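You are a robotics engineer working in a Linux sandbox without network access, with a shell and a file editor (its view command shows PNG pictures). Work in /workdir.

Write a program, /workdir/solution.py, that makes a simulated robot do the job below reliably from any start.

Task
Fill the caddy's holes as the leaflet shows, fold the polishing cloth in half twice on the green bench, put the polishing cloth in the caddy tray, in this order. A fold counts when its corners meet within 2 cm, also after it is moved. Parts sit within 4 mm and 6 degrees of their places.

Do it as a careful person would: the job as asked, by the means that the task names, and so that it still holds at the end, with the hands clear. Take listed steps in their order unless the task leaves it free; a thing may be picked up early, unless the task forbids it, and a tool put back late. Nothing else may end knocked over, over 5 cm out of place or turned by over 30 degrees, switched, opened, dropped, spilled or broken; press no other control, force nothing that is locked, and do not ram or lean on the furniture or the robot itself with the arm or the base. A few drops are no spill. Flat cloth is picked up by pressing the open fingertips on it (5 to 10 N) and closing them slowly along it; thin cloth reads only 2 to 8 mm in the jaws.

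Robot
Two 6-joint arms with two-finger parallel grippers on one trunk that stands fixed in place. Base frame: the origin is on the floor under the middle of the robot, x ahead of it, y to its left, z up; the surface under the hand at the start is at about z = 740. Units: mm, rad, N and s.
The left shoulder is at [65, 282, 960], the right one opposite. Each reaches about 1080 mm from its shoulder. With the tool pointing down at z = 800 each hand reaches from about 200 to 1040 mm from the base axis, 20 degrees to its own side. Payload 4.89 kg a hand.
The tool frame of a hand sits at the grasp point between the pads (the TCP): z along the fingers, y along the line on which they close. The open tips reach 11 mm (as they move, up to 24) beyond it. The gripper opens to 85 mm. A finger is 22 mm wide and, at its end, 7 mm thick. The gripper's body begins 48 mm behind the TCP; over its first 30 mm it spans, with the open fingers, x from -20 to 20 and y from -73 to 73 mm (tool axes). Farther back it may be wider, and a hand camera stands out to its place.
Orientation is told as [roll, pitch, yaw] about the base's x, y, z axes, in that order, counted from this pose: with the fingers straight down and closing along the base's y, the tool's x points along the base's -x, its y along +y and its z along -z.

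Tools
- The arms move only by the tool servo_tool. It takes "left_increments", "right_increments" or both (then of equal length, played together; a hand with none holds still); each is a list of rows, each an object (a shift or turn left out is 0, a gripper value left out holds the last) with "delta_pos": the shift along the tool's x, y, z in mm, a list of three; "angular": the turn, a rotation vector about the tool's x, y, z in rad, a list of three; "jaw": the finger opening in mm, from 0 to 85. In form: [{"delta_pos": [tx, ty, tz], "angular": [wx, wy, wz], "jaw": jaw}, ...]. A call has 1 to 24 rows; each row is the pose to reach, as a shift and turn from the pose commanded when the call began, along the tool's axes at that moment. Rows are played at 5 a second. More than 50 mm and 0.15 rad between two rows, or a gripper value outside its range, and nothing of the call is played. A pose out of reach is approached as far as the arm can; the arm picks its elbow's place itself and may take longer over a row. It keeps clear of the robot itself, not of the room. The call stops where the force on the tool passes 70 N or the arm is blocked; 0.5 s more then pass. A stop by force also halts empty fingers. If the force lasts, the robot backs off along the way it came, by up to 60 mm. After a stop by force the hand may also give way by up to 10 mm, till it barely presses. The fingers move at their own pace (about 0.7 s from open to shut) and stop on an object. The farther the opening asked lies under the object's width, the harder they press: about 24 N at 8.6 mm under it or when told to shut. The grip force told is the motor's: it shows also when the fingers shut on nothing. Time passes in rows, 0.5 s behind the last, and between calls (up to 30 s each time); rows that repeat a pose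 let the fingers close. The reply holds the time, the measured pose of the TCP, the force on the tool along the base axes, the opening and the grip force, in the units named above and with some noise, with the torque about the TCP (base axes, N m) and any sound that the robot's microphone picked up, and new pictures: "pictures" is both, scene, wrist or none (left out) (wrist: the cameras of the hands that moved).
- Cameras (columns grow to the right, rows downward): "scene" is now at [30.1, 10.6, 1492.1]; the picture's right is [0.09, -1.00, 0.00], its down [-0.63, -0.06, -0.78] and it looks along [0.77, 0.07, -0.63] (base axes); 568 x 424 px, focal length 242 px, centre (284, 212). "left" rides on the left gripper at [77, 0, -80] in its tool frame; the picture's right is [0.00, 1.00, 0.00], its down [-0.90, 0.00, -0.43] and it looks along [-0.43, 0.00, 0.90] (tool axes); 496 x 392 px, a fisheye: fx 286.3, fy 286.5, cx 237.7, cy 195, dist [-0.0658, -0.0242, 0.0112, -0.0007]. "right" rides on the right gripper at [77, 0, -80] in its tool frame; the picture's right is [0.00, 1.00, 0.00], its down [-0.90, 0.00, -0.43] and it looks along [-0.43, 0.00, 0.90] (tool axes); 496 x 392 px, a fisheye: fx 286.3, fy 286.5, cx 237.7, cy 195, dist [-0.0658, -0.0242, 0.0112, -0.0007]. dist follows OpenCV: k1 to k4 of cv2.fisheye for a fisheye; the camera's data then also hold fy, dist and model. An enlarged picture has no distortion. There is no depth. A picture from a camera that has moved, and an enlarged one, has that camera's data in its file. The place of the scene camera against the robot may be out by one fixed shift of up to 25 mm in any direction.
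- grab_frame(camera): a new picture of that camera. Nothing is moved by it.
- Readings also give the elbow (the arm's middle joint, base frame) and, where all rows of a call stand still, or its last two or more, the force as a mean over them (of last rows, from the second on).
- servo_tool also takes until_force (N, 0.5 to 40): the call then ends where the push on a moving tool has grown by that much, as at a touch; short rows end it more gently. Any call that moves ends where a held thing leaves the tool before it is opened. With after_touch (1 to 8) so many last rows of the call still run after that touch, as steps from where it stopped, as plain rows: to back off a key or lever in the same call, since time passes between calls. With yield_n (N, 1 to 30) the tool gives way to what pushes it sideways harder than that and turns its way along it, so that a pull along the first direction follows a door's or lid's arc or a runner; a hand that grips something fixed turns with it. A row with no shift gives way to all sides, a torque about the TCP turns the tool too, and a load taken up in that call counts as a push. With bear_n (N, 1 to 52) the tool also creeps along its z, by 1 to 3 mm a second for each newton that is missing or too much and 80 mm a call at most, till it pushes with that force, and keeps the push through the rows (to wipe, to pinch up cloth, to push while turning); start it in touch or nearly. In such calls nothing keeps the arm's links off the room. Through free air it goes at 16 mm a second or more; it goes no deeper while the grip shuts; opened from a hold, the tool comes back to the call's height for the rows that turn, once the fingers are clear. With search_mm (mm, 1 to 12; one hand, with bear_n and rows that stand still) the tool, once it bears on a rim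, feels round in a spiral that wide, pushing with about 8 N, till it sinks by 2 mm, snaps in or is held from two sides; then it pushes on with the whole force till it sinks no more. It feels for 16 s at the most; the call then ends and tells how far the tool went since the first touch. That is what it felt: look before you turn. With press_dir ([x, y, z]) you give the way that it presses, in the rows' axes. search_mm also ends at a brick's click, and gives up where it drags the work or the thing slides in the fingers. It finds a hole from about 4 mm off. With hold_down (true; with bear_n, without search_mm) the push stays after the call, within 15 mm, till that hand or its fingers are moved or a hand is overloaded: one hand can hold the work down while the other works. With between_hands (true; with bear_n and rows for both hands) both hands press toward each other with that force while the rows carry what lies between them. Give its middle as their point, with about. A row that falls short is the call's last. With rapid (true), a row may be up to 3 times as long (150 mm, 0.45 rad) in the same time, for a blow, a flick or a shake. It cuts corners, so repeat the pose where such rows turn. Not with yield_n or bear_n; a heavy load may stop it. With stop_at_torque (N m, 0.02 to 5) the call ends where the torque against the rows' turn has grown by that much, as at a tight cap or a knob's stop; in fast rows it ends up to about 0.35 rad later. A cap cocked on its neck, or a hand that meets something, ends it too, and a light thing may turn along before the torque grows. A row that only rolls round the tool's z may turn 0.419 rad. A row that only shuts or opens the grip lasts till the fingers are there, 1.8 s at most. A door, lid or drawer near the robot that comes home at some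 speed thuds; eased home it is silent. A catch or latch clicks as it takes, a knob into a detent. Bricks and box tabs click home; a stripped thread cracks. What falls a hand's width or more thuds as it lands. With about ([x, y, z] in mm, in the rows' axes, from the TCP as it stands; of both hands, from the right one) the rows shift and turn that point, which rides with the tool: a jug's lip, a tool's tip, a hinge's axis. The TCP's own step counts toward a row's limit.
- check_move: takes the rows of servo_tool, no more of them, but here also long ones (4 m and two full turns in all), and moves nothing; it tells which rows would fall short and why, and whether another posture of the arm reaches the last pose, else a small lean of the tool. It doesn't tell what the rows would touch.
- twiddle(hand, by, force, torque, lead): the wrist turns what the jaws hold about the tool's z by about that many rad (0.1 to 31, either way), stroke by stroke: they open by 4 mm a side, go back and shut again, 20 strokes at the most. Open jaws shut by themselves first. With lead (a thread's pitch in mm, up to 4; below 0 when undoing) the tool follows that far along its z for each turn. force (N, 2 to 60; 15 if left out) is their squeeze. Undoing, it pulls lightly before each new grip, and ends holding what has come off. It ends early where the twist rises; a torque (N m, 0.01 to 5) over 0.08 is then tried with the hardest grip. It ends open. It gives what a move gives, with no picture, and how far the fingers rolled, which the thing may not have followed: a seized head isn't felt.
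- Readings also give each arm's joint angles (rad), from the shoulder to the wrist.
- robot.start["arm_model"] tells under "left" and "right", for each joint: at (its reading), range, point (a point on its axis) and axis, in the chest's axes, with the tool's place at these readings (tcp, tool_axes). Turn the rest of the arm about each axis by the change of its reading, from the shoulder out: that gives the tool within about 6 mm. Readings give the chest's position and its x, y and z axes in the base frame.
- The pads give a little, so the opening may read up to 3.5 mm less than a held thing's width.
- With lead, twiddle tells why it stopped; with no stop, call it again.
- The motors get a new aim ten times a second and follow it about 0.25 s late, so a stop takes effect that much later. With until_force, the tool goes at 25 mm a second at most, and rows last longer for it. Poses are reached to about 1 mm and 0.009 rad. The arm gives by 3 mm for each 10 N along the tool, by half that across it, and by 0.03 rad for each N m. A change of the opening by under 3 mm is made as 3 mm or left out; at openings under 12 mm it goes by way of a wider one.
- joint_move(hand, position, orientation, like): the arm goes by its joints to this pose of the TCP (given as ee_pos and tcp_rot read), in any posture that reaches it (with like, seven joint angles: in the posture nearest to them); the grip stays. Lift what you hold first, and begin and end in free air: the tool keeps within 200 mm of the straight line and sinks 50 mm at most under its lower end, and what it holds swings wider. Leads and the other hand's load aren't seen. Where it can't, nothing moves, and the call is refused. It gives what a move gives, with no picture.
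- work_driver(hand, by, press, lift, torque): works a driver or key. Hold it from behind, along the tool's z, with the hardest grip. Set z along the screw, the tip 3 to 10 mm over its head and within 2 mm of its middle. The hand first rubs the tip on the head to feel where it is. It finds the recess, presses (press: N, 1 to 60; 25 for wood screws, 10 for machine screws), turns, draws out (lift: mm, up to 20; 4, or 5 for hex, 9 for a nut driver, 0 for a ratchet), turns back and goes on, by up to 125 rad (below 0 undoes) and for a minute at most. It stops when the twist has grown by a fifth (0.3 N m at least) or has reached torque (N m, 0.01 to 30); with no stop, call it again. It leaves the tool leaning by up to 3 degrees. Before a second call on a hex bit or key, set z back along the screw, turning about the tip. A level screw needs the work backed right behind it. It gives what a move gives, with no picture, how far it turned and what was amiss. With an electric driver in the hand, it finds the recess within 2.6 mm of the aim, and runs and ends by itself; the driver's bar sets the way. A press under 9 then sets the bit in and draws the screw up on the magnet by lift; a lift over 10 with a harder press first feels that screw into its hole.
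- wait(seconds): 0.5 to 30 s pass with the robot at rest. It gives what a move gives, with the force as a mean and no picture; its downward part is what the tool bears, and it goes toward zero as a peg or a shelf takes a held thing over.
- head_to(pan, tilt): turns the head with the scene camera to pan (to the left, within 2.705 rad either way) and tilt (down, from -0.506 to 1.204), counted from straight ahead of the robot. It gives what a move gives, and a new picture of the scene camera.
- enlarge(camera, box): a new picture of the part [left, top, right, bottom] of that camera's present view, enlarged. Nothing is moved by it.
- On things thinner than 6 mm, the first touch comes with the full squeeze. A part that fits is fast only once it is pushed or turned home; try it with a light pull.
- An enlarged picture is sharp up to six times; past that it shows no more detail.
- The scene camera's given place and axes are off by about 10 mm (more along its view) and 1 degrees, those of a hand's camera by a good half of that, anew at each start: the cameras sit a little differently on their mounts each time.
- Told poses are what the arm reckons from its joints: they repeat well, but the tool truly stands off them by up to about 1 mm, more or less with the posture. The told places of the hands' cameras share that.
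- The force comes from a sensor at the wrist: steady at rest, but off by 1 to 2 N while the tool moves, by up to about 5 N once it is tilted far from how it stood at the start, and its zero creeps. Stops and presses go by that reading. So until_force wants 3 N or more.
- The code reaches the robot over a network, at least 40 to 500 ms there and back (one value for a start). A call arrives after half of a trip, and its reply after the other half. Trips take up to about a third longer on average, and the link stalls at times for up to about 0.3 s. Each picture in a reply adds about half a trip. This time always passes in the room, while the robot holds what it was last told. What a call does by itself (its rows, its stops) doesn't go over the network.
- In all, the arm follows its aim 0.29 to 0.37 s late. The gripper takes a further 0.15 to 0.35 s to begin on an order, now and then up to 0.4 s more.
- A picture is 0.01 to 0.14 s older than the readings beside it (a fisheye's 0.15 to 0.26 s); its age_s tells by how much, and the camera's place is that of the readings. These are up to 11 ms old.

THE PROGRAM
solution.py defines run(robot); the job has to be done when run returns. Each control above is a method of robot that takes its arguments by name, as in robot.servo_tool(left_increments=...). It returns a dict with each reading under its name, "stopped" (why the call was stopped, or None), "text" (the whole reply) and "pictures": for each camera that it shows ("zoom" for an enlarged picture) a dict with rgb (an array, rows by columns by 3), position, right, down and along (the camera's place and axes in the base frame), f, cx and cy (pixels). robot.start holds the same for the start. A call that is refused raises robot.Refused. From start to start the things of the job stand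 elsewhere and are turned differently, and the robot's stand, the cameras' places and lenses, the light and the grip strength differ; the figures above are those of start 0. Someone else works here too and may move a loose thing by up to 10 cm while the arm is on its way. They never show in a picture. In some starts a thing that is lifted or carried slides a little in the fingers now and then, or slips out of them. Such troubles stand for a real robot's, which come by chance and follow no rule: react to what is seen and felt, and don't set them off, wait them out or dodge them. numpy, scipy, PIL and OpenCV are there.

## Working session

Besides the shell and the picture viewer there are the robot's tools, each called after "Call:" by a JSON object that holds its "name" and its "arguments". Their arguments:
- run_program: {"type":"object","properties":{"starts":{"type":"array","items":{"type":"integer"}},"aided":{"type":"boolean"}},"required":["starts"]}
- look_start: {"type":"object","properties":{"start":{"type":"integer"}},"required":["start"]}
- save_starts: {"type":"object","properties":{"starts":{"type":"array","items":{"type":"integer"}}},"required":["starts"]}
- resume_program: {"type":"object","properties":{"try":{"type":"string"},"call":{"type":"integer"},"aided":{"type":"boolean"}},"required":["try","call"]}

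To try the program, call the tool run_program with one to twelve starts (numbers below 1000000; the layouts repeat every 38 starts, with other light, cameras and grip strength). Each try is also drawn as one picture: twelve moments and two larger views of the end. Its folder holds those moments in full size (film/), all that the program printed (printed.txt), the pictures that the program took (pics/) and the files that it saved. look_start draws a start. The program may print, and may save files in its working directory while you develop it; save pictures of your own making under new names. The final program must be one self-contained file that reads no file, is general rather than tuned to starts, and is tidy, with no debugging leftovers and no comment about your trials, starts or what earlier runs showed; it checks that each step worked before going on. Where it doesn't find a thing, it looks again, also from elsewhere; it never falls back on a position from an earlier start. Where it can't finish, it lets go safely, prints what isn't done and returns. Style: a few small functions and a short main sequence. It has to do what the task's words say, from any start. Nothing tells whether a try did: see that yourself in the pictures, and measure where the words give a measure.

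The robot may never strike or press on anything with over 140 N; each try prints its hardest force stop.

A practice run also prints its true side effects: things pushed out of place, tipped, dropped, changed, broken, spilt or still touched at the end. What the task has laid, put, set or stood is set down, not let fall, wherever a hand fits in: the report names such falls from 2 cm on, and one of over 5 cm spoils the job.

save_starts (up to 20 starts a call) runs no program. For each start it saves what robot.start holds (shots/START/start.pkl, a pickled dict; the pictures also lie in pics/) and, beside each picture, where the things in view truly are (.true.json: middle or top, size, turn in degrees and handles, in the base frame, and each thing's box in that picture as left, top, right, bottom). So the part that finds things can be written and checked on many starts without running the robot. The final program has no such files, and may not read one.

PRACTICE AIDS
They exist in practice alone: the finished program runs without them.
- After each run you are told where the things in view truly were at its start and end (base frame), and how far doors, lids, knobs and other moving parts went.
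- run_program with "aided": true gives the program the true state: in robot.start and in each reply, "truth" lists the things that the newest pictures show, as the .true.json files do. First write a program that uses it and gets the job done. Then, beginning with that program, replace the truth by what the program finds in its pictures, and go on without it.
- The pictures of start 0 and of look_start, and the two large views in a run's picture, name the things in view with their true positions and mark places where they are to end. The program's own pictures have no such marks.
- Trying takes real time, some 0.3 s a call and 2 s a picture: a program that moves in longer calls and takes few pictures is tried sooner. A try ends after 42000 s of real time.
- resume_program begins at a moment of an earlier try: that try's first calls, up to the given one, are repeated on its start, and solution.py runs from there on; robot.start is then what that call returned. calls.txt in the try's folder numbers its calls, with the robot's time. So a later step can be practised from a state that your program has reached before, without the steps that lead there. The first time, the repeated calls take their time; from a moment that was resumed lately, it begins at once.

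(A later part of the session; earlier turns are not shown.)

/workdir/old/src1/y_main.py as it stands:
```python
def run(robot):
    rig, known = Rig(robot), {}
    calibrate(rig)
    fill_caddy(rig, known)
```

```bash
cd /workdir; sed -n 1,420p src/g_cloth.py
```

```text
# ---------------------------------------------------------------- seeing the cloth

CLOTH = 297.0  # its side
ATTEMPTS = 8
ROUNDS = 18
HEM = 20  # an edge is held this far from its corner
SPLAY = 0.12  # of two hands side by side, to keep their wrists apart

# hems: where the left hand and the right would hold the corner's edges, with x into the cloth;
# flat: if the corner is dog-eared, the corner as it would lie without that
Corner = namedtuple("Corner", "p inward doubt hems flat", defaults=(0, None, None))
Sheet = namedtuple("Sheet", "outline corners cover")  # cover: the share of the whole cloth's area
Site = namedtuple("Site", "front right points")  # the free part of the bench, and the caddy


def largest(mask):
    """The largest connected part of a mask."""
    count, labels, stats, _ = cv2.connectedComponentsWithStats(mask)
    if count < 2:
        raise Trouble("there is nothing to be seen")
    return labels == 1 + stats[1:, cv2.CC_STAT_AREA].argmax()


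def margins(points):
    """How far work on the cloth keeps from these points of the caddy and its parts."""
    return np.where(points[:, 2] > BENCH + 70, 110, 50)


def find_site(scene):
    """The bench's front edge, and how near to the caddy a hand may work."""
    top = largest(tidy(scene.bare | scene.cloth, 7))
    front = np.median([MAP_POINTS[column.argmax(), 0, 0] for column in top.T if column.sum() > 60])
    points = obstacles(scene._replace(cloth=0 * scene.cloth))
    return Site(front - 4, max((points[:, 1] + margins(points)).max(), -90), points)


def corner_at(outline, i, doubt):
    def around(*steps):
        return outline.take(np.add(i, steps), 0, mode="wrap")

    hems = {}
    for hand, side in SIDE.items():
        before, spot, after = around(side * HEM - 16, side * HEM, side * HEM + 16)
        hems[hand] = Pose(spot, turn(heading(after - before) + np.pi / 2))
    a, b, c, d = around(-80, -35, 35, 80)
    u, v, flat = unit(b - a), unit(c - d), None
    if doubt >= 40 and np.cross(u, v)[2] < -0.93:
        meeting = b + u * np.cross(c - b, v)[2] / np.cross(u, v)[2] - 2 * (u + v)
        flat = Corner(meeting, -unit(u + v)) if norm(meeting - outline[i]) < 24 else None
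    return Corner(outline[i], unit(np.cross(UP, (around(20, 35) - around(-20, -35)).sum(0))), doubt, hems, flat)


def corners_of(outline):
    """The pointed places of an outline. The less one is like a flat corner of the cloth, the more doubt."""
    def angle(span):
        a, b = (np.roll(outline, k, 0) - outline for k in (span, -span))
        return np.degrees(np.arctan2(np.cross(b, a)[:, 2], (a * b).sum(1))) % 360

    near, middle, far = angle(10), angle(25), angle(45)
    corners = []
    for i in np.argsort(near + middle):
        if middle[i] < 145 and all(norm(outline[i] - other.p) > 30 for other in corners):
            doubt = (max(near[i] - 104, 0) + max(middle[i] - 98, 0) + 0.5 * max(far[i] - 96, 0)
                     + 0.3 * max(85 - middle[i], 0))
            corners.append(corner_at(outline, i, doubt))
    return corners


def sheet_in(view, centre, site):
    """The cloth as this picture shows it over the bench around centre."""
    cells = 330
    on_green = (centre[0] + np.arange(-cells, cells + 1)[:, None] > site.front + 5) & (centre[2] < BENCH + FLOOR)
    yellow = colours(view.plan(centre, cells, 1.0), np.where(on_green, 0.2, 0.4))[1]
    contours = cv2.findContours(tidy(yellow, 3), cv2.RETR_EXTERNAL, cv2.CHAIN_APPROX_NONE)[0]
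    contour = max(contours, key=cv2.contourArea, default=None)
    if contour is None or cv2.contourArea(contour) < 2000:
        raise Trouble("the cloth is not to be seen")
    points = gaussian_filter1d(contour[:, 0, ::-1] - float(cells), 1.5, axis=0, mode="wrap")
    arc = np.r_[0, np.cumsum(norm(np.diff(points, axis=0), axis=1))]
    outline = centre + np.stack([np.interp(np.arange(arc[-1]), arc, c) for c in (*points.T, 0 * arc)], 1)
    return Sheet(outline, corners_of(outline), cv2.contourArea(contour) / CLOTH ** 2)


def lookout(hand, target):
    """A pose from which the hand's camera sees all round the target, as squarely as the arm allows."""
    yaw = arm_plane(hand, tool(target))[0]
    for tilt in np.arange(0, 0.9, 0.05):
        pose = tool(target, yaw, 0.2 - tilt)
        pose = Pose(pose.at((26, 0, -430)), pose.R)
        if reaches(hand, pose):
            break
    return pose


def see_cloth(rig, site, hand, centre, ground=BENCH):
    """Looks down on the cloth, and again from elsewhere unless it lies around centre."""
    for _ in range(3):
        centre = xyz(centre, ground + 2)
        rig.move({**aside(rig), hand: [lookout(hand, centre)]})
        sheet = sheet_in(rig.view(hand), centre, site)
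        SHEET(rig, sheet)
        before, centre = centre, (sheet.outline.min(0) + sheet.outline.max(0)) / 2
        if norm(centre - before) < 100:
            break
    return sheet


def corner_near(sheet, point, within):
    near = [corner for corner in sheet.corners if norm((corner.p - point)[:2]) < within]
    CLOSE(point, near)
    if not near:
        raise Trouble("a corner of the cloth is not where it should be")
    return min(near, key=lambda corner: corner.doubt + norm(corner.p - point))


def corner_in(view, site, point, within):
    return corner_near(sheet_in(view, xyz(point, BENCH + 2), site), point, within)


def see_folded(rig, site, hand, frame, length):
    """Checks that the cloth lies as a neat oblong, half of its side along the frame's x and this share of it
    along y. Gives the sheet, and the frame at the oblong's corner."""
    sheet = see_cloth(rig, site, hand, frame.at((CLOTH / 4, length * CLOTH / 2, 0)), frame.p[2])
    angle = np.radians(cv2.minAreaRect(sheet.outline[:, :2].astype(np.float32))[2])
    R = frame.R @ turn(wrap(4 * (angle - heading(frame.R[:, 0]))) / 4)
    sides = np.ptp(sheet.outline @ R, axis=0)[:2] / CLOTH
    LOG('OBLONG',*sides,sheet.cover,sheet.cover/sides.prod(),*(sides*CLOTH))
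    if np.abs(sides - (0.5, length) - 0.012).max() > 0.028 or sheet.cover < 0.92 * sides.prod():
        raise Trouble("the cloth does not lie neatly folded")
    return sheet, Pose(xyz(R @ (sheet.outline @ R).min(0), frame.p[2]), R)


def flattened(edge):
    return {hand: corner.flat or corner for hand, corner in edge.items()}


def chord(edge):
    return norm(edge["left"].p - edge["right"].p)


def is_neat(edge, width, within, doubt):
    """Whether an edge lies at its full width, between two flat corners."""
    LOG('NEAT',chord(edge),*[c.doubt for c in edge.values()])
    return abs(chord(edge) - width) < within and max(corner.doubt for corner in edge.values()) < doubt


def edge_in(views, site, frame, width, within):
    """The two corners, by hand, of the flat edge that lies along the frame's y."""
    edge = flattened({hand: corner_in(view, site, frame.at((0, SIDE[hand] * width / 2, 0)), within)
                      for hand, view in zip(HANDS, views)})
    LOG('FREE',*[frame.local(c.p) for c in edge.values()])
    if not is_neat(edge, width, 22, 60):
        raise Trouble("the cloth's edge does not lie flat")
    return edge


def frame_of(edge):
    left, right = edge["left"].p, edge["right"].p
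    return Pose(xyz((left + right) / 2, BENCH), turn(heading(left - right) - np.pi / 2))


def corner_of(frame):
    return Corner(frame.p, unit(frame.R @ (1, 1, 0)))


# ---------------------------------------------------------------- taking hold of the cloth

# drift: how far the hand moves along its y for each mm by which the jaws close
Pinch = namedtuple("Pinch", "pose opening drift")
TIP = np.array([0, 0, tips(0)])
BITE = np.array([-5, 0, 3])  # from the bench's edge to the fingertips that clamp what juts out


def holders(rig):
    return [hand for hand in HANDS if rig.holds(hand)]


def aside(rig):
    """Routes that take the empty hands out of the way."""
    return {hand: [parked(hand)] for hand in HANDS if hand not in holders(rig)}


def behind(corner, inset, height=3):
    """The pose of a hand over a corner's bisector, closing across it."""
    return tool(xyz(corner.p + inset * corner.inward, BENCH + height) + TIP, heading(corner.inward))


def tip_pinch(hand, corner, deeper=0):
    """Takes just the tip, and so a single corner even from a heap."""
    return Pinch(behind(corner, 4 + deeper), 44, 0)


def hem_pinch(hand, corner, deeper=0):
    """Rucks up the edge beside a corner against the inner finger, which stands still.
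    Held so, the cloth hangs flat and can be turned over."""
    hem = corner.hems[hand]
    yaw = heading(hem.R[:, 0]) - SIDE[hand] * np.pi / 2
    return Pinch(tool(hem.at((21 + deeper, 0, 1)) + TIP, yaw), 30, SIDE[hand] / 2)


def can_pinch(site, hand, pinch):
    return (reaches(hand, pinch.pose.shifted(20 * UP)) and pinch.pose.p[0] > site.front + 24
            and clearance(hand, pinch.pose, pinch.opening, site.points) > 4)


def hover(rig, routes, step=45, jaw=None):
    """Takes hands through two poses each, while any other empty hand gets out of the way."""
    rig.move({**{hand: route * 2 for hand, route in aside(rig).items()}, **routes}, step, jaw)


def close_look(rig, hand, corner):
    """A picture from right over a corner."""
    hover(rig, {hand: [leaned(hand, behind(corner, 45, height)) for height in (170, 85)]})
    return rig.view(hand)


def pinched(rig, hand, pinch):
    """Presses the open fingertips on the cloth and closes them slowly. Tells whether they hold it."""
    pose, opening, drift = pinch
    rig.move({hand: [leaned(hand, pose.shifted(30 * UP))]}, 20, jaw=opening)
    rig.move({hand: [pose]}, 5, until_force=6)
    for _ in range(5):
        width = rig.width(hand)
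        closing = [{"jaw": float(jaw), "delta_pos": [0, drift * (width - jaw), 0]}
                   for jaw in [*np.arange(width - 4, 2, -4), 0, 0, 0, 0]]
        if not rig.rows({hand: [{}] * 4 + closing}, bear_n=7)["stopped"]:
            break
    rig.rows({hand: [{"delta_pos": [0, 0, -5]}] * 2})
    if not rig.holds(hand):
        rig.jaws([hand], [30, 30])
    return rig.holds(hand)


def pinch_up(rig, site, hand, corner, style):
    """Pinches a corner; deeper, if that misses. Gives the corner as it showed from close by."""
    for deeper in (0, 6, 12):
        with contextlib.suppress(Trouble):  # a corner that stands up may not show as one from here
            corner = corner_in(close_look(rig, hand, corner), site, corner.p, 30)
        if pinched(rig, hand, style(hand, corner, deeper)):
            return corner
    raise Trouble("the fingers have missed the cloth")


def slide(rig, frame, goal, spots):
    """Presses open fingertips on these spots of the cloth's frame, and turns and slides the frame to the goal."""
    yaw = -heading(goal.R[:, 0] @ frame.R) / 2

    def over(*heights):
        return {hand: [leaned(hand, tool(xyz(frame.at(spot), BENCH + z + tips(60)), yaw)) for z in heights]
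                for hand, spot in spots.items()}

    hover(rig, over(130, 25), 35, 60)
    rig.move(over(0), 3, until_force=4)
    rig.rows({hand: [{}] * 8 for hand in spots}, bear_n=5)
    goal = Pose(xyz(goal.p, frame.p[2]), goal.R)
    rig.move({hand: [joined(goal, relative(frame, rig.pose(hand)))] for hand in spots}, 7, bear_n=5)
    rig.rise(spots, 110)


def slide_edge_out(rig, site, frame, width, overhang):
    """Slides the cloth till the edge along the frame's y juts out over the bench's front.
    Gives that edge, as if it did not droop, and the front."""
    aparts = {hand: side * (width / 2 - 55) for hand, side in SIDE.items()} if width == CLOTH else {"left": 0}
    hover(rig, {hand: [tool(frame.at((55, y, z)) + TIP) for z in (170, 110)] for hand, y in aparts.items()}, jaw=60)
    edge = edge_in(rig.views(aparts) * 2, site, frame, width, 30)
    goal = Pose(np.array([site.front - overhang, site.right + 185, BENCH]), np.eye(3))
    slide(rig, frame_of(edge), goal, {hand: (55, y, 0) for hand, y in aparts.items()})
    edge = {hand: Pose(goal.at((0, side * chord(edge) / 2, 2)), goal.R) for hand, side in SIDE.items()}
    fronts = []
    for corner, view in zip(edge.values(), rig.views(aparts) * 2):
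        fronts.append(front_in(view, site, corner.p[1]))
        if corner_in(view, site, corner.at((6, 0, 0)), 22).p[0] > fronts[-1] - 2:
            raise Trouble("a corner of the cloth has been stubbed")
    LOG('JUT',site.front,*fronts)
    return edge, np.mean(fronts)


def slide_out(rig, site, frame, length, goal, within):
    """Turns and slides the folded cloth till its frame is at the goal. Gives that frame."""
    for _ in range(4):
        sheet, frame = see_folded(rig, site, "left", frame, length)
        if (np.abs([*(goal.p - frame.p)[:2], heading(goal.R[:, 0] @ frame.R)]) < (within, 20, 0.15)).all():
            return frame
        slide(rig, frame, goal, {"left": frame.local(sheet.outline.mean(0))})
        frame = goal
    raise Trouble("the cloth does not slide to the bench's edge")


def front_in(view, site, y):
    """The bench's front edge as a picture from close by shows it."""
    bare = tidy(colours(view.plan(np.array([site.front, y, BENCH]), 120, 1.0))[0], 5)[108:132]
    return site.front - 12 + np.median([column.argmax() for column in bare.T if column[-1]] or [12])


def slanted(hand, tip, angle, tilt):
    """A hand's pose with the fingers closing along the heading angle, and tilted to point that way."""
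    R = turn(angle) @ turn(-tilt, (0, 1, 0)) @ tool(UP, -SIDE[hand] * np.pi / 2, -SPLAY).R
    return Pose(tip - R @ TIP, R)


def scooping(hand, tip, tilt, jaw=70):
    """The pose of a hand that points at the bench, with the tip of its lower finger here."""
    R = slanted(hand, tip, 0, tilt).R
    return Pose(tip + R @ (0, SIDE[hand] * jaw / 2, -tips(jaw)), R)


def scoop(hand, brink, jut, run, tilt):
    """The way on which the lower finger gets under the jutting edge, lifts it and runs along it to the corner.
    The flatter the finger, the less it tends to double a curled corner under."""
    way = [(-jut - 9, -40, 130), (-jut - 9, run, -28), (-3.5, run, -28), (-4, run, -16), (-6, run, -10),
           (-7, run, -3), (-5, run, 3), (-5, 0, 3)]
    tilts = [0.5] + [tilt] * 7  # while they turn, tilted hands would meet
    return [scooping(hand, brink + (x, -SIDE[hand] * y, z), tilt) for (x, y, z), tilt in zip(way, tilts)]


def clamp(rig, corners, brinks, run=0):
    """Takes corners, or stacks of them, by their faces at these points of the bench's edge."""
    for tilt in np.arange(1.3, 0.45, -0.1):
        tilts = {"left": tilt, "right": min(tilt + 0.6, 1.4)}  # the left arm is the more cramped
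        routes = {hand: scoop(hand, brink, brink[0] - corners[hand].p[0], run, tilts[hand])
                  for hand, brink in brinks.items()}
        if rig.can_move({hand: routes[hand] + [scooping(hand, brink + BITE - 4, tilts[hand], 0)]
                         for hand, brink in brinks.items()}):
            break
    LOG('TILT',tilt)
    rig.move({hand: route[:1] for hand, route in routes.items()}, 35, jaw=70)
    for hand, route in routes.items():
        rig.move({hand: route[1:2]}, 35, jaw=70)
        rig.move({hand: route[2:]}, 4, jaw=70)
        TIPS(rig, hand)
    rig.rows({hand: [row(rig.pose(hand), scooping(hand, brink + BITE, tilts[hand], jaw), max(jaw - 3.5, 0))
                     for jaw in np.linspace(70, 0, 21)] for hand, brink in brinks.items()})
    rig.jaws(corners, [0] * 3)
    [TIPS(rig, hand) for hand in corners]
    for hand, corner in corners.items():
        if not rig.holds(hand):
            raise Trouble("the fingers have missed the cloth")
        rig.grips[hand] = relative(scooping(hand, brinks[hand] + BITE, 0.9, 0), corner)  # as it is to be laid down


def release(rig, hands, way=(0, 0, -50)):
    """Opens the jaws while a lower finger stays where it is, and draws them off this way of their own, then up."""
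    if hands:
        rig.jaws(hands, [12] * 2)
        rig.rows({hand: [{"jaw": 12 + by, "delta_pos": [0, 0.6 * by * rig.pose(hand).R[2, 1], 0]}
                         for by in (6, 12, 18, 18)] for hand in hands})
        rig.move({hand: [leaned(hand, Pose(rig.pose(hand).at(way) + z * UP, rig.pose(hand).R))
                         for z in (0, 100)] for hand in hands}, 20)


# ---------------------------------------------------------------- spreading the cloth

def span_of(poses):
    return norm(poses["left"].at(TIP) - poses["right"].at(TIP))


def abreast(centre, span, angle, yaws=None, tilt=0):
    """Both hands' poses, with the fingertips span apart on a line square to the heading angle."""
    across = turn(angle)[:, 1] * span / 2
    headings = [angle] * 2 if yaws is None else yaws + np.radians([90, -90])
    return {hand: leaned(hand, slanted(hand, centre + side * across, own, tilt))
            for (hand, side), own in zip(SIDE.items(), headings)}


def together(stops):
    return {hand: [stop[hand] for stop in stops] for hand in stops[0]}


def hoist_route(site, poses, span):
    """The way up to where the cloth hangs free, on which the hands keep their distance."""
    left, right = (poses[hand].at(TIP) for hand in HANDS)
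    start = np.r_[(left + right) / 2 + 110 * UP, wrap(heading(left - right) - np.pi / 2),
                  [angles(hand, poses[hand])[2] for hand in HANDS]]
    end = np.r_[site.front + 25, site.right + 160, BENCH + CLOTH + 30, np.radians([0, -90, 90])]
    return [abreast(q[:3], span, q[3], q[4:]) for q in np.linspace(start, end, 5)]


def walk(rig, frame, span, way, step=30, tilt=0, **options):
    """Takes the fingertips abreast through the (x, z) of a frame."""
    stops = [abreast(frame.at((x, 0, z)), span, heading(frame.R[:, 0]), tilt=tilt) for x, z in way]
    return rig.move(together(stops), step, **options)


def hang(rig, site, wanted=0):
    """Hangs the cloth from both hands, which part to the wanted span if it allows. Gives the span."""
    span = min(span_of(rig.poses()) - 6, 335)
    rig.move(together(hoist_route(site, rig.poses(), span)), 35)
    if span < wanted:
        middle = Pose(np.mean([pose.at(TIP) for pose in rig.poses().values()], 0), np.eye(3))
        taut = walk(rig, middle, wanted, [(0, 0)], 2, until_force=3)
        span = span_of(rig.poses()) - 12 * taut
        LOG('SPAN',span,taut)
    ZOOM(rig, (site.front + 20, site.right + 165, BENCH + 170), 190)
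    return span


def lay_by_two(rig, site, span):
    """Lowers the cloth before the bench and draws it up over the edge, so that its lowest corners trail."""
    frame = Pose(np.array([site.front, site.right + max(span / 2, 150), BENCH]), np.eye(3))
    end = 325 if span < CLOTH else 265
    walk(rig, frame, span, ((-80, CLOTH + 20), (-80, 150), (end - 140, 150), (end, 10)))


def lay_by_one(rig, site, hand):
    """Hangs the cloth from one hand, so that it falls open, and trails it over the edge and across the bench."""
    middle = np.array([site.front, site.right + 220, BENCH]) + TIP
    way = [rig.pose(hand).shifted(150 * UP)]
    way += [tool(middle + (x, y * SIDE[hand], z), -SIDE[hand] * np.pi / 2)
            for x, y, z in ((-60, -150, 430), (-60, -150, 320), (150, -130, 310), (270, 150, 50), (290, 180, 10))]
    rig.move(aside(rig))
    rig.move({hand: [leaned(hand, stop) for stop in way]}, 35)


def set_down(rig, site):
    """Lays the cloth on the bench if it is held up, and lifts the hands clear."""
    for _ in range(3):
        with contextlib.suppress(Trouble):  # it may slip from a hand on the way
            release(rig, [hand for hand in HANDS if not rig.holds(hand) or rig.pose(hand).p[2] < BENCH + 60],
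                    (0, 0, -17))
            if len(holders(rig)) == 2:
```

```bash
cd /workdir; sed -n 420,660p src/g_cloth.py; cat src/y_main.py
```

```text
            if len(holders(rig)) == 2:
                lay_by_two(rig, site, hang(rig, site))
            elif holders(rig):
                lay_by_one(rig, site, *holders(rig))
            return release(rig, holders(rig))
    raise Trouble("the cloth cannot be laid down")


def open_edge(sheet, site):
    """The two near corners, by hand, if the cloth lies more or less open."""
    edges = [(np.inf, {})]
    for a, b in itertools.permutations(sheet.corners, 2):
        edge, ahead = {"left": a, "right": b}, unit(np.cross(a.p - b.p, UP))
        short = abs(CLOTH - norm(a.p - b.p))
        if (sheet.cover > 0.58 and short < 100 and ahead[0] > 0.5 and ((sheet.outline - a.p) @ ahead).min() > -35
                and all(can_pinch(site, hand, hem_pinch(hand, edge[hand])) for hand in HANDS)):
            edges.append((a.doubt + b.doubt + 2 * short, edge))
    return min(edges, key=lambda edge: edge[0])[1]


def swivel(rig, site, sheet, edge):
    """Turns the cloth till its right side can be taken as well as its near edge, and looks again."""
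    frame = Pose(xyz(sheet.outline.mean(0), BENCH), frame_of(edge).R)
    goal = Pose(np.array([site.front + 250, site.right + 240, BENCH]), turn(-np.pi / 4))
    slide(rig, frame, goal, {"left": (0, 0, 0)})
    return see_cloth(rig, site, "left", goal.p)


def smooth(rig, corner):
    """One fingertip holds the cloth down while the other strokes a dog ear out."""
    hand = "left" if corner.inward[1] < 0 else "right"
    poses = [spun(behind(corner, 35, 0), angle) for angle in (-np.pi / 2, np.pi / 2)]
    pose = spun(min(poses, key=lambda pose: twist(hand, pose)), 0.06, np.cross(UP, corner.inward), TIP)
    LOG('SMOOTH',corner.p,corner.inward*100)
    hover(rig, {hand: [leaned(hand, pose.shifted(z * UP)) for z in (120, 30)]}, jaw=0)
    rig.move({hand: [leaned(hand, pose)]}, 4, until_force=4)
    outward = -corner.inward @ rig.pose(hand).R
    rig.rows({hand: [{}] * 4 + [{"jaw": jaw, "delta_pos": (jaw / 2 * outward).tolist()}
                                for jaw in (*range(12, 37, 4), 36, 36)]}, bear_n=4)
    TIPS(rig, hand)
    rig.rise([hand], 90)


def is_curled(rig, site, edge):
    """Whether a corner of the edge stands up, by sights of it from over the cloth and from right above."""
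    frame, levels = frame_of(edge), BENCH + np.arange(30)[:, None]
    yaw = heading(frame.R[:, 0])
    hover(rig, {"left": [leaned("left", tool(frame.at((120, 0, z)), yaw, 0.45)) for z in (170, 115)]})
    aslant = rig.view("left")
    for hand, corner in edge.items():
        views = aslant, close_look(rig, hand, corner)
        a, b = (view.cast(corner_in(view, site, corner.p, 35).p, levels) for view in views)
        LOG('CURL',hand,norm(a - b, axis=1).argmin())
        if norm(a - b, axis=1).argmin() > 6:
            return True
    return False


def candidates(rig, sheet):
    """Places for the free hand; first those likeliest to be true corners, the sharp ones that have trailed."""
    corners = sorted(sheet.corners, key=lambda corner: corner.doubt + 0.5 * corner.p[0])
    if not holders(rig):
        return corners + [corner_at(sheet.outline, i, np.inf) for i in range(0, len(sheet.outline), 20)]
    held = rig.pose(*holders(rig)).p
    if sheet.cover > 0.55:
        corners.sort(key=lambda corner: corner.doubt + 0.2 * corner.p[0] + 0.5 * abs(norm(corner.p - held) - 280))
    elif corners and norm(corners[0].p - held) > 380:  # folded right along its diagonal, two corners would lie as one
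        tip = norm(sheet.outline - corners[0].p, axis=1).argmin()
        return [corner_at(sheet.outline, (tip + k) % len(sheet.outline), np.inf) for k in (-60, 60)] + corners
    return corners


def next_corner(rig, site, sheet, hand):
    """The best place that the free hand can take without meeting the other one."""
    for corner in candidates(rig, sheet):
        pinch = tip_pinch(hand, corner)
        stops = [{**rig.poses(), hand: pose} for pose in (pinch.pose, behind(corner, 45, 85))]
        stops += hoist_route(site, stops[0], span_of(stops[0]) - 6)
        clear = not holders(rig) or all(apart(stop, pinch.opening) > 12 for stop in stops)
        if clear and can_pinch(site, hand, pinch):
            return corner
    if not holders(rig):
        raise Trouble("the cloth is out of reach")


def hand_over(rig, site, sheet, hand, doubts):
    """The free hand takes the corner that has trailed, the cloth is laid out anew, and the surer corner is kept."""
    if corner := next_corner(rig, site, sheet, hand):
        doubts[hand] = min(pinch_up(rig, site, hand, corner, tip_pinch).doubt, 200)
    if len(holders(rig)) == 2:
        lay_by_two(rig, site, hang(rig, site, CLOTH - 42))
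        keeper, loser = sorted(HANDS, key=doubts.get)
        doubts[keeper] += 60  # a corner that is held for long gets twisted
        release(rig, [loser])
        return
    for keeper in holders(rig):
        if doubts[keeper] == np.inf:  # even trailed towards it, the cloth has stayed out of the free hand's reach
            release(rig, [keeper])
        else:
            lay_by_one(rig, site, keeper)
            doubts[keeper] += 0 if corner else np.inf


def spread(rig, site, centre, anew):
    """Works hand over hand till the cloth is open, then lays it out by an edge till it lies flat; if anew,
    then at least once. Gives the frame in the middle of its near edge."""
    doubts, lays = {}, 0
    for rounds in range(ROUNDS):
        free = [hand for hand in HANDS if hand not in holders(rig)]
        hand = free[0 if centre[1] > -60 else -1]
        sheet = see_cloth(rig, site, hand, centre)
        if edge := open_edge(sheet, site):
            release(rig, holders(rig))
            if (rounds or not anew) and sheet.cover > 0.75 and is_neat(flattened(edge), CLOTH, 14, 40):
                for ear in filter(None, (corner.flat for corner in sheet.corners)):
                    smooth(rig, ear)
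                if lays == 3 or not is_curled(rig, site, flattened(edge)):  # a curl would stand off from the stack
                    return frame_of(flattened(edge))
            if chord(edge) < CLOTH - 28:  # a side that is tucked under falls open only when the cloth hangs by a side
                sheet = swivel(rig, site, sheet, edge)
                edge = open_edge(sheet, site)
        lays = lays + 1 if edge and lays < 3 else 0  # a tuck that outlasts three of these has to be hung out
        if lays:
            for hand, corner in edge.items():
                pinch_up(rig, site, hand, corner, hem_pinch)
            lay_by_two(rig, site, hang(rig, site))
            release(rig, HANDS)
        else:
            hand_over(rig, site, sheet, hand, doubts)
        centre = (site.front + 180, site.right + 190) if lays or holders(rig) else sheet.outline.mean(0)
    raise Trouble("the cloth does not come to lie flat")


# ---------------------------------------------------------------- folding the cloth

def fold(rig, site, frame, width, overhang):
    """Hangs the cloth by the corners of the edge along the frame's y, draws half of it onto the bench, aslant,
    and lays the held corners on the free ones. Gives the frame between them."""
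    edge, front = slide_edge_out(rig, site, frame, width, overhang)
    clamp(rig, edge, {hand: np.array([front, corner.p[1] - 11 * SIDE[hand], BENCH]) for hand, corner in edge.items()},
          60 if width == CLOTH else 0)
    span = hang(rig, site) + 3
    frame = Pose(np.array([site.front + 105, site.right + 60 + width / 2, BENCH]), turn(-np.pi / 6))
    walk(rig, frame, span, ((-235, CLOTH + 20), (-235, 215), (105, 215), (170, 165), (120, 155)), 25)
    frame = frame_of(edge_in(rig.views(HANDS), site, frame, width, 60))
    walk(rig, frame, span, [(82, 103), (50, 57)], 15, tilt=0.6)
    free = edge_in(rig.views(HANDS), site, frame, width, 25)
    frame, half = frame_of(free), (chord(edge) + chord(free)) / 4
    rig.move({hand: [leaned(hand, holding(Pose(frame.at((x, side * half, z)), frame.R), rig.grips[hand]))
                     for x, z in ((13, 33), (1, 16))] for hand, side in SIDE.items()}, 10)
    [TIPS(rig, hand) for hand in HANDS]
    release(rig, HANDS, (40, 0, -7))
    return frame


def fold_twice(rig, site, frame):
    """Gives the frame at the stack of all four corners."""
    frame = fold(rig, site, frame, CLOTH, 13)
    end_on = Pose(np.array([site.front + 30, site.right + 185 + CLOTH / 4, BENCH]), turn(-np.pi / 2))
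    frame = slide_out(rig, site, Pose(frame.at((0, -CLOTH / 2, 0)), frame.R), 1, end_on, 20)
    frame = fold(rig, site, Pose(frame.at((CLOTH / 4, 0, 0)), frame.R @ turn(np.pi / 2)), CLOTH / 2, 21)
    return Pose(frame.at((0, CLOTH / 4, 0)), frame.R @ turn(-np.pi / 2))


# ---------------------------------------------------------------- stowing the cloth

def tray_route(site, caddy, grip):
    """The right hand's way of trailing the folded cloth along that diagonal of the tray which suits best."""
    options = []
    for angle, skew, steeper in itertools.product((45, 135, 225, 315), (0, -12, 12), (0, 0.2, 0.4, 0.55)):
        frame = joined(caddy, Pose(np.array(TRAY), turn(np.radians(angle + skew))))
        way = [spun(holding(Pose(frame.at((x, 0, z)), frame.R), grip), steeper, frame.R[:, 1], TIP)
               for x, z in ((75, 240), (85, 195), (0, 110), (-92, 10))]
        route = [leaned("right", pose) for pose in way]
        gap = min(clearance("right", pose, 18, site.points) for pose in route)
        options.append((max(12 - gap, 0) + 5 * steeper + abs(skew) / 8 + twist("right", route[-1])
                        + 20 * sum(not reaches("right", pose) for pose in route + way[-1:]), route))
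    return min(options, key=lambda option: option[0])[1]


def stow(rig, site, caddy, frame):
    """Takes the folded cloth by its four corners and lays it in the tray."""
    goal = Pose(np.array([site.front - 33, site.right + 100, BENCH]), turn(-0.94))
    stack = corner_of(slide_out(rig, site, frame, 0.5, goal, 5))
    front = front_in(close_look(rig, "right", stack), site, stack.p[1])
    clamp(rig, {"right": Pose(stack.p, turn(heading(stack.inward)))},
          {"right": xyz(stack.p + (front - stack.p[0]) / stack.inward[0] * stack.inward, BENCH)})
    route = tray_route(site, caddy, rig.grips["right"])
    here = rig.pose("right")
    lift = [here.shifted(x * stack.inward + z * UP) for x, z in ((0, 30), (100, 180), (100, 340))]
    rig.move({"right": [leaned("right", pose) for pose in lift + [route[0].shifted(100 * UP)]]}, 35)
    ZOOM(rig, route[0].p, 160)
    rig.move({"right": route}, 20)
    release(rig, ["right"])
    ZOOM(rig, caddy.at(TRAY), 110)


def check_stowed(rig, site, caddy):
    sheet = see_folded(rig, site, "right", Pose(caddy.at(TRAY - xyz((CLOTH, CLOTH)) / 4), caddy.R), 0.5)[0]
    LOG('STOWED',np.abs(caddy.local(sheet.outline) - TRAY)[:, :2].max())
    if np.abs(caddy.local(sheet.outline) - TRAY)[:, :2].max() > 108:
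        raise Trouble("the cloth does not lie within the tray")


def unstow(rig, site, caddy):
    """Takes the cloth from the tray back to the bench."""
    poses = [tool(caddy.at(TRAY) + TIP, yaw) for yaw in np.arange(-1.6, 1.6, 0.2)]
    pose = leaned("right", max(poses, key=lambda pose: clearance("right", pose, 44, site.points)))
    hover(rig, {"right": [leaned("right", pose.shifted(z * UP)) for z in (200, 80)]}, jaw=44)
    if not pinched(rig, "right", Pinch(pose, 44, 0)):
        raise Trouble("the fingers have missed the cloth")
    rig.move({"right": [leaned("right", pose.shifted(400 * UP))]}, 30)
    set_down(rig, site)


def pack_cloth(rig, known):
    for attempt in range(ATTEMPTS):
        scene = survey(rig, known, ())
        site = find_site(scene)
        site = site._replace(front=front_in(rig.view("left"), site, site.right + 170))
        LOG('SITE',*site[:2]);_pickle.dump((tuple(site),tuple(scene.places[CADDY.name])),open('site.pkl','wb'))
        try:
            centre, caddy = MAP_POINTS[largest(scene.cloth)].mean(0), scene.places[CADDY.name]
            if norm(centre - caddy.at(TRAY)) < 100:
                unstow(rig, site, caddy)
                continue
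            frame = fold_twice(rig, site, spread(rig, site, centre, anew=attempt > 0))
            stow(rig, site, survey(rig, known, ()).places[CADDY.name], frame)
            return check_stowed(rig, site, survey(rig, known, ()).places[CADDY.name])
        except Trouble as trouble:
            print(f"Trying again: {trouble}")
            set_down(rig, site)
    raise Trouble("the cloth does not lie folded in the tray")


# ---------------------------------------------------------------- the job

def check_parts(rig, known):
    scene = survey(rig, known, PARTS)
    for part in PARTS:
        if not is_seated(scene, part):
            raise Trouble(f"the {part.name} has left its hole")


def run(robot):
    rig, known = Rig(robot), {}
    undone = "filling the caddy, folding the cloth and putting it in the tray"
    try:
        calibrate(rig)
        fill_caddy(rig, known)
        undone = "folding the cloth and putting it in the tray"
        pack_cloth(rig, known)
        undone = "filling the caddy"
        check_parts(rig, known)
    except Trouble as trouble:
        print(f"Not done: {undone} ({trouble})")
        with contextlib.suppress(Trouble):
            withdraw(rig)
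    with contextlib.suppress(Trouble):
        rig.move(aside(rig))
```

```bash
cd /workdir; cat src/a_head.py src/b_models.py src/c_view.py src/e_rig.py
```

```text
"""Packs the polishing kit: four parts go into the caddy's holes, then the cloth is spread,
folded twice and laid in the tray. Lengths are in mm, angles in rad, in the base frame."""
import contextlib
import itertools
from collections import namedtuple

import cv2
import numpy as np
from scipy.ndimage import gaussian_filter1d
from scipy.optimize import least_squares
from scipy.spatial.transform import Rotation

BENCH = 740.0
HANDS = ("left", "right")
SIDE = {"left": 1, "right": -1}
UP = np.array([0.0, 0.0, 1.0])
norm = np.linalg.norm


class Trouble(Exception):
    """A step did not work."""


# ---------------------------------------------------------------- geometry

class Pose(namedtuple("Pose", "p R")):
    """A position and a rotation matrix."""

    def at(self, points):
        return np.asarray(points, float) @ self.R.T + self.p

    def local(self, points):
        return (points - self.p) @ self.R

    def shifted(self, by):
        return Pose(self.p + by, self.R)


def joined(outer, inner):
    return Pose(outer.at(inner.p), outer.R @ inner.R)


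def relative(outer, pose):
    return Pose(outer.local(pose.p), outer.R.T @ pose.R)


def turn(angle, axis=UP):
    return Rotation.from_rotvec(angle * np.asarray(axis, float)).as_matrix()


def xyz(point, z=0.0):
    return np.array([point[0], point[1], z], float)


def unit(v):
    return v / (norm(v, axis=-1, keepdims=True) + 1e-9)


def heading(v):
    return np.arctan2(v[1], v[0])


def wrap(angle):
    return (angle + np.pi) % (2 * np.pi) - np.pi


def tool(point, yaw=0.0, pitch=0.0):
    """A hand's pose. With no yaw and pitch the fingers point down and close along y."""
    return Pose(np.array(point, float), turn(yaw) @ turn(np.pi + pitch, (0, 1, 0)))


# ---------------------------------------------------------------- what the things look like
# A shape is a list of convex pieces, each with its colour; its origin is the middle of its foot.

GREEN, WOOD = (70, 110, 85), (205, 175, 140)


def ring(radius, z, x=0.0, y=0.0):
    a = np.linspace(0, 2 * np.pi, 48, endpoint=False)
    return np.c_[x + radius * np.cos(a), y + radius * np.sin(a), np.full(len(a), z)]


def oblong(length, width, z, x=0.0, y=0.0):
    return np.array([[x + i * length / 2, y + j * width / 2, z]
                     for i, j in ((-1, -1), (1, -1), (1, 1), (-1, 1))])


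def lathe(*bands):
    """A round shape from bands (lower z, its radius, upper z, its radius, colour)."""
    return [(np.r_[ring(r0, z0), ring(r1, z1)], colour) for z0, r0, z1, r1, colour in bands]


def caddy_shape():
    """The outer box, the tray's floor, the rims, the rack and the rack's four holes."""
    shade = (120, 95, 68)
    pieces = [(np.r_[oblong(220, 303, 0), oblong(220, 303, RIM)], shade),
              (oblong(204, 209, FLOOR, y=TRAY[1]), (175, 155, 115)),
              (oblong(220, 8, RIM, y=-147.5), WOOD), (oblong(220, 86, RIM, y=RACK), WOOD)]
    pieces += [(oblong(8, 303, RIM, x), WOOD) for x in (-106, 106)]
    pieces += [(ring(radius, RIM, x, RACK), shade) for radius, x in ((23, -79), (15, -31), (28, 24))]
    return pieces + [(oblong(38, 72, RIM, 83, RACK), shade)]


def block_shape():
    """The cork block, and its faces, of which the upper one shows lighter."""
    corners = np.r_[oblong(36, 70, 0), oblong(36, 70, 45)]
    faces = [corners[axis == end] for axis in corners.T for end in set(axis)]
    return [(corners, (135, 90, 52))] + [(face, (195, 140, 88)) for face in faces]


RIM, FLOOR, RACK, TRAY = 28.0, 6.0, 108.5, (0.0, -39.0, 6.0)

# period: the turn after which a thing looks the same again (0 if it is round); width: between
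# the jaws; grip: the height at which it is held; hole: its place along the caddy's rack.
Thing = namedtuple("Thing", "name period width grip hole shape")
CADDY = Thing("caddy", 2 * np.pi, None, None, None, caddy_shape())
PARTS = (  # in the leaflet's order
    Thing("shellac bottle", 0, 44, 76, -79, lathe(
        (0, 22, 28, 22, (50, 75, 45)), (28, 22, 67.5, 22, (200, 195, 175)),
        (67.5, 22, 75, 22, (85, 50, 22)), (75, 22, 90, 10, (100, 55, 20)),
        (100.5, 12.5, 116, 12.5, (35, 35, 38)))),
    Thing("oil dropper", 0, 28, 62, -31, lathe(
        (0, 14, 61.5, 14, (180, 185, 185)), (61.5, 14, 72, 8, (190, 195, 195)),
        (71.5, 8.5, 83.5, 8.5, (150, 35, 35)), (83.5, 3.5, 102, 2, (140, 28, 28)))),
    Thing("beeswax jar", 0, 56, 50, 24, lathe(
        (0, 27, 11.5, 27, (140, 150, 140)), (11.5, 27, 41.5, 27, (28, 65, 45)),
        (41.5, 28, 52.5, 28, (100, 85, 25)), (52.5, 28, 54, 26.5, (165, 125, 35)))),
    Thing("cork block", np.pi, 70, 43, 83, block_shape()),
)


# ---------------------------------------------------------------- pictures

class View:
    """A picture and its camera, whose pose is corrected by a shift and a turn of its mount."""

    def __init__(self, picture, mount=np.zeros(6)):
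        self.picture, self.rgb = picture, picture["rgb"]
        told = np.array([picture["right"], picture["down"], picture["along"]])
        self.eye = picture["position"] + mount[:3] @ told
        self.axes = turn(1.0, mount[3:]) @ told

    def pixels(self, points):
        x, y, z = np.moveaxis((points - self.eye) @ self.axes.T, -1, 0)
        lens = self.picture
        if lens.get("model") == "fisheye":
            r = np.hypot(x, y) + 1e-9
            angle = np.arctan2(r, z)
            scale = angle * np.polyval([*lens["dist"][::-1], 1], angle ** 2) / r
        else:
            scale = 1 / np.maximum(z, 1.0)
        return np.stack([lens["cx"] + lens["f"] * x * scale,
                         lens["cy"] + lens.get("fy", lens["f"]) * y * scale], -1)

    def plan(self, centre, cells, cell, image=None):
        """The picture cast onto the level plane around centre; rows run along x, columns along y."""
        image = self.rgb if image is None else image
        coarser = cell * self.picture["f"] / norm(centre - self.eye)
        if coarser > 1.3:
            image = cv2.GaussianBlur(image, None, 0.4 * coarser)
        x, y = np.mgrid[-cells:cells + 1, -cells:cells + 1] * cell
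        where = self.pixels(centre + np.dstack([x, y, 0 * x])).astype(np.float32)
        return cv2.remap(image, where, None, cv2.INTER_LINEAR)

    def cast(self, points, z):
        """Where the lines of sight through the points meet the level z."""
        rays = points - self.eye
        return self.eye + rays * (z - self.eye[2]) / np.minimum(rays[..., 2:], -1.0)


def draw(view, shape, pose, centre, cell, ground):
    """What View.plan would show around centre if the shape stood at this pose."""
    pieces = [(pose.at(points), colour) for points, colour in shape]
    solids = [(points, colour) for points, colour in pieces if np.ptp(points[:, 2]) > 1 and len(points) > 4]
    base = solids[0][0][:, 2].min()
    tops = [(points, colour) for points, colour in pieces if np.ptp(points[:, 2]) < 1 and points[0, 2] > base + 1]
    if (view.eye - centre) @ pose.R[:, 2] < 0:
        solids.reverse()
    pieces = [(view.cast(points, centre[2]) - centre, colour) for points, colour in solids + tops]
    cells = int(min(max(np.abs(points).max() for points, _ in pieces) / cell, 400)) + 6
    size = 2 * cells + 1
    image = np.full((3 * size, 3 * size, 3), ground, np.uint8)
    for points, colour in pieces:
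        corners = np.round(((points[:, 1::-1] / cell + cells) * 3 + 1) * 16).astype(np.int32)
        cv2.fillConvexPoly(image, cv2.convexHull(corners), colour, shift=4)
    return cv2.resize(image, (size, size), interpolation=cv2.INTER_AREA)


def edges(image):
    """Colour gradients, about 1 long at any clear edge whatever the light."""
    level = cv2.GaussianBlur(np.log(image.astype(np.float32) + 15), None, 1.0)
    level -= 0.6 * level.mean(2, keepdims=True)
    slopes = [cv2.Sobel(level, -1, i, 1 - i, scale=0.125) for i in (0, 1)]
    size = np.sqrt((slopes[0] ** 2 + slopes[1] ** 2).sum(2, keepdims=True) + 0.04 ** 2)
    return [slope / size for slope in slopes]


def summit(before, best, after):
    """The offset of a parabola's top from the middle one of three values."""
    return np.clip(0.5 * (after - before) / max(2 * best - before - after, 1e-6), -1, 1)


def foot(shape, pose):
    """How high a shape's lowest point is over the bench."""
    return min(pose.at(points)[:, 2].min() for points, _ in shape) - BENCH


def match(view, shape, pose, reach, cell, ground=None):
    """Slides the shape by up to reach to where its edges fit best: (fit from 0 to 1, pose)."""
    ground = ground or (WOOD if foot(shape, pose) > 2 else GREEN)
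    centre = pose.at(np.mean([points.mean(0) for points, _ in shape], 0) * UP)
    model = edges(draw(view, shape, pose, centre, cell, ground))
    steps = int(reach / cell) + 1
    seen = edges(view.plan(centre, len(model[0]) // 2 + steps, cell))
    shown = view.plan(centre, len(model[0]) // 2, cell, np.ones(view.rgb.shape[:2], np.float32))
    weight = np.square(model).sum((0, 3))
    fit = sum(cv2.matchTemplate(a, b, cv2.TM_CCORR) for a, b in zip(seen, model))
    fit /= max((weight * shown).sum(), 0.6 * weight.sum())
    i, j = np.add(np.unravel_index(fit[1:-1, 1:-1].argmax(), (2 * steps - 1,) * 2), 1)
    best = np.array([i + summit(*fit[i - 1:i + 2, j]), j + summit(*fit[i, j - 1:j + 2])])
    return float(fit[i, j]), pose.shifted(xyz((best - steps) * cell))


def best_fit(fits):
    return max(fits, key=lambda fit: fit[0])


def spun(pose, angle, axis=UP, pivot=(0, 0, 0)):
    """The pose turned about one of its own points."""
    R = turn(angle, axis) @ pose.R
    return Pose(pose.at(pivot) - R @ pivot, R)


STANDING = Pose(np.zeros(3), np.eye(3))


def upright(pose):
    return pose.R[2, 2] > 0.99


def refine(view, thing, pose, cells):
    """Fits place and turn on ever finer grids: (fit, pose)."""
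    points = np.vstack([points for points, _ in thing.shape])
    middle = (0, 0, points[:, 2].max() / 2)
    for cell in cells:
        if thing.period or not upright(pose):
            step = 1.5 * cell / norm(points - middle, axis=1).max()
            fits = [match(view, thing.shape, spun(pose, k * step, UP, middle), 4 * cell, cell)
                    for k in range(-2, 3)]
            k = 1 + int(np.argmax([fit for fit, _ in fits[1:-1]]))
            rest = summit(*[fit for fit, _ in fits[k - 1:k + 2]])
            pose = spun(fits[k][1], rest * step, UP, middle)
        fit, pose = match(view, thing.shape, pose, 4 * cell, cell)
    return fit, pose


def placings(thing, spot, stances, step):
    """The different poses, this many degrees apart, that a thing can take on a spot."""
    return [joined(Pose(spot, turn(yaw)), stance) for stance in stances
            for yaw in np.arange(0, (thing.period if upright(stance) else 2 * np.pi) + 1e-6, np.radians(step))]


def search(view, thing, centre, reach, stances=(STANDING,)):
    """The best fit of a thing that rests within reach of centre: (fit, pose)."""
    cell, tile, step = (7, 300, 6) if thing is CADDY else (3, 130, 15)
    count = round(reach / tile)
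    fits = [match(view, thing.shape, pose, tile / 2 + cell, cell)
            for i, j in itertools.product(range(-count, count + 1), repeat=2)
            for pose in placings(thing, xyz(centre, BENCH) + (i * tile, j * tile, 0), stances, step)]
    fits.sort(key=lambda fit: -fit[0])
    return best_fit(refine(view, thing, pose, (cell, cell / 2)) for _, pose in fits[:6])


# ---------------------------------------------------------------- the arms

def arm_plane(hand, pose):
    """The heading of the plane in which the arm lies, how far the arm is stretched (at most 817)
    and the way from the wrist to the joint before it."""
    wrist = pose.at((0, 0, -242)) - (60, 420 * SIDE[hand], 960)
    azimuth = heading(wrist) + SIDE[hand] * np.arcsin(134 / max(norm(wrist[:2]), 134))
    lateral = turn(azimuth)[:, 1]
    link = -100 * unit(np.cross(pose.R[:, 2], lateral))
    return azimuth, norm(wrist + link + 134 * SIDE[hand] * lateral), link


def angles(hand, pose):
    """Roll, pitch and yaw of a hand; the yaw is the one that the wrist gets to without winding up."""
    roll, pitch, yaw = Rotation.from_matrix(pose.R @ tool(UP).R.T).as_euler("xyz")
    azimuth = arm_plane(hand, pose)[0]
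    return np.array([roll, pitch, azimuth + wrap(yaw - azimuth)])


def orientation(roll_pitch_yaw):
    return Rotation.from_euler("xyz", roll_pitch_yaw).as_matrix() @ tool(UP).R


def twist(hand, pose):
    """How far the wrist is turned from its middle."""
    return abs(wrap(heading(-pose.R[:, 0]) - arm_plane(hand, pose)[0]))


def cramped(hand, pose):
    """Whether the wrist is so near to its shoulder that the arm would meet the trunk."""
    return norm(pose.at((0, 0, -242))[:2] - (60, 420 * SIDE[hand])) < 295


def reaches(hand, pose):
    return arm_plane(hand, pose)[1] < 803 and twist(hand, pose) < 2.7 and not cramped(hand, pose)


def leaned(hand, pose):
    """The pose, leant about the fingertips as little as the arm's reach requires."""
    axis = turn(arm_plane(hand, pose)[0])[:, 1] * (1 if cramped(hand, pose) else -1)
    for lean in np.arange(0, 0.9, 0.03):
        leant = spun(pose, lean, axis, (0, 0, tips(0))).shifted(11 * np.sin(lean) * UP)
        if arm_plane(hand, leant)[1] < 803 and not cramped(hand, leant):
            break
    return leant


def tips(jaw):
    """How far the fingertips reach beyond the TCP."""
    return 24 - 13 * (jaw / 85) ** 3


def body(hand, pose, jaw):
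    """A hand with its camera and wrist, taken as a few balls: (centres, radii)."""
    end = tips(jaw)
    balls = np.array([(0, 0, -242, 56), (0, 0, -242, 54), (0, 0, -170, 45), (0, 0, -115, 42), (0, 0, -72, 24),
                      (86, 0, -98, 34)]
                     + [(x, side * y, z, r) for side in (-1, 1) for x, y, z, r in (
                         (-6, jaw / 2 + 4, end - 5, 5), (6, jaw / 2 + 4, end - 5, 5),
                         (0, jaw / 2 + 9, end - 25, 12), (0, jaw / 2 + 16, end - 50, 18), (0, 48, -66, 22))])
    centres = pose.at(balls[:, :3])
    centres[0] += arm_plane(hand, pose)[2]
    return centres, balls[:, 3]


def clearance(hand, pose, jaw, points):
    """The least gap between a hand and the points."""
    centres, radii = body(hand, pose, jaw)
    return (norm(centres[:, None] - points, axis=2).min(1) - radii).min()


def apart(poses, jaw):
    """The least gap between the two hands or, as seen from above, between a wrist and the other arm."""
    (a, radii), (b, _) = (body(hand, poses[hand], jaw) for hand in HANDS)
    arms = np.r_[np.linspace(a[1], (65, 282, 0), 16) - b[1], np.linspace(b[1], (65, -282, 0), 16) - a[1]]
    return min((norm(a[:, None] - b, axis=2) - radii - radii[:, None]).min(), norm(arms[:, :2], axis=1).min() - 110)


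def steps(routes, step):
    """The hands' poses at short, common steps along their routes."""
    stops = np.array([[np.r_[pose.p, angles(hand, pose)] for pose in route]
                      for hand, route in routes.items()]).swapaxes(0, 1)
    path = []
    for a, b in zip(stops, stops[1:]):
        count = max(norm((b - a)[:, :3], axis=1).max() / step, np.abs(b - a)[:, 3:].sum(1).max() / 0.14)
        path += list(np.linspace(a, b, int(count) + 2)[1:])
    return [{hand: Pose(q[:3], orientation(q[3:])) for hand, q in zip(routes, stop)} for stop in path]


def row(base, pose, jaw):
    change = relative(base, pose)
    return {"delta_pos": change.p.tolist(), "angular": Rotation.from_matrix(change.R).as_rotvec().tolist(),
            **({} if jaw is None else {"jaw": float(jaw)})}


class Rig:
    """The robot, with its latest readings."""

    def __init__(self, robot):
        self.robot, self.now = robot, dict(robot.start)
        self.mounts = {hand: np.zeros(6) for hand in HANDS}
        self.grips = {}

    def call(self, control, **arguments):
        try:
            reply = getattr(self.robot, control)(**arguments)
        except self.robot.Refused as refusal:
            raise Trouble(f"the robot refused: {refusal}") from refusal
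        self.now.update(reply)
        return reply

    def pose(self, hand):
        return Pose(np.array(self.now[hand + "_ee_pos"], float), orientation(self.now[hand + "_tcp_rot"]))

    def poses(self):
        return {hand: self.pose(hand) for hand in HANDS}

    def width(self, hand):
        return self.now[hand + "_grip_width"]

    def wrench(self, hand):
        return np.array([self.now[hand + "_wrist_force"], self.now[hand + "_moment"]]) * [[1], [1000]]

    def holds(self, hand):
        """Whether the jaws press on a thing or are kept ajar by cloth."""
        return self.width(hand) > 0.2 and (self.width(hand) < 9 or self.now[hand + "_gripper_force"] > 5)

    def rows(self, rows, **options):
        return self.call("servo_tool", **{hand + "_increments": rows[hand] for hand in rows}, **options)

    def jaws(self, hands, openings, **options):
        self.rows({hand: [{"jaw": float(w)} for w in openings] for hand in hands}, **options)

    def can_move(self, routes):
        rows = {hand + "_increments": [row(self.pose(hand), pose, None) for pose in routes[hand]] for hand in routes}
        return "fall short" not in self.call("check_move", **rows)["text"]

    def move(self, routes, step=45, jaw=None, **options):
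        """Takes the hands in step through their lists of poses. Tells whether a touch ended the move."""
        loaded = [hand for hand in routes if jaw is None and self.holds(hand)]
        bases = self.poses()
        path = steps({hand: [bases[hand], *route] for hand, route in routes.items()}, step)
        while path:
            leg = path[:24]
            rows = {hand: [row(bases[hand], stop[hand], jaw) for stop in leg] for hand in routes}
            stopped = self.rows(rows, **options)["stopped"]
            if not stopped:
                bases, path = leg[-1], path[24:]
            elif "left the tool" in stopped and all(map(self.holds, loaded)):  # loose cloth has slid off a finger
                bases = self.poses()
                done = np.argmin([sum(norm(stop[hand].p - bases[hand].p) for hand in routes) for stop in leg])
                rest = path[done + 1:] or path[-1:]
                path = steps({hand: [bases[hand]] + [stop[hand] for stop in rest] for hand in routes}, step)
            elif "until_force" in options:
                return True
            else:
                raise Trouble(stopped)
        return False

    def rise(self, hands, by, step=30):
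        self.move({hand: [self.pose(hand).shifted(by * UP)] for hand in hands}, step)

    def views(self, hands):
        """Pictures from these hands' cameras, taken once they are at rest."""
        pictures = self.rows({hand: [{}] for hand in hands}, pictures="wrist")["pictures"]
        return [View(pictures[hand], self.mounts[hand]) for hand in hands]

    def view(self, hand):
        return self.views([hand])[0]


def parked(hand):
    return tool((540, 520 * SIDE[hand], 1120))


def approach(rig, poses, jaw=85):
    """Brings open hands down to these poses from above; a hand that has none gets out of the way."""
    routes = {hand: [parked(hand)] * 2 for hand in HANDS}
    for hand, pose in poses.items():
        here = rig.pose(hand).p
        above = pose.shifted(0.25 * (here - pose.p))
        routes[hand] = [Pose(xyz(above.p, max(above.p[2], BENCH + 190)), pose.R), pose]
    rig.move(routes, jaw=jaw)
```

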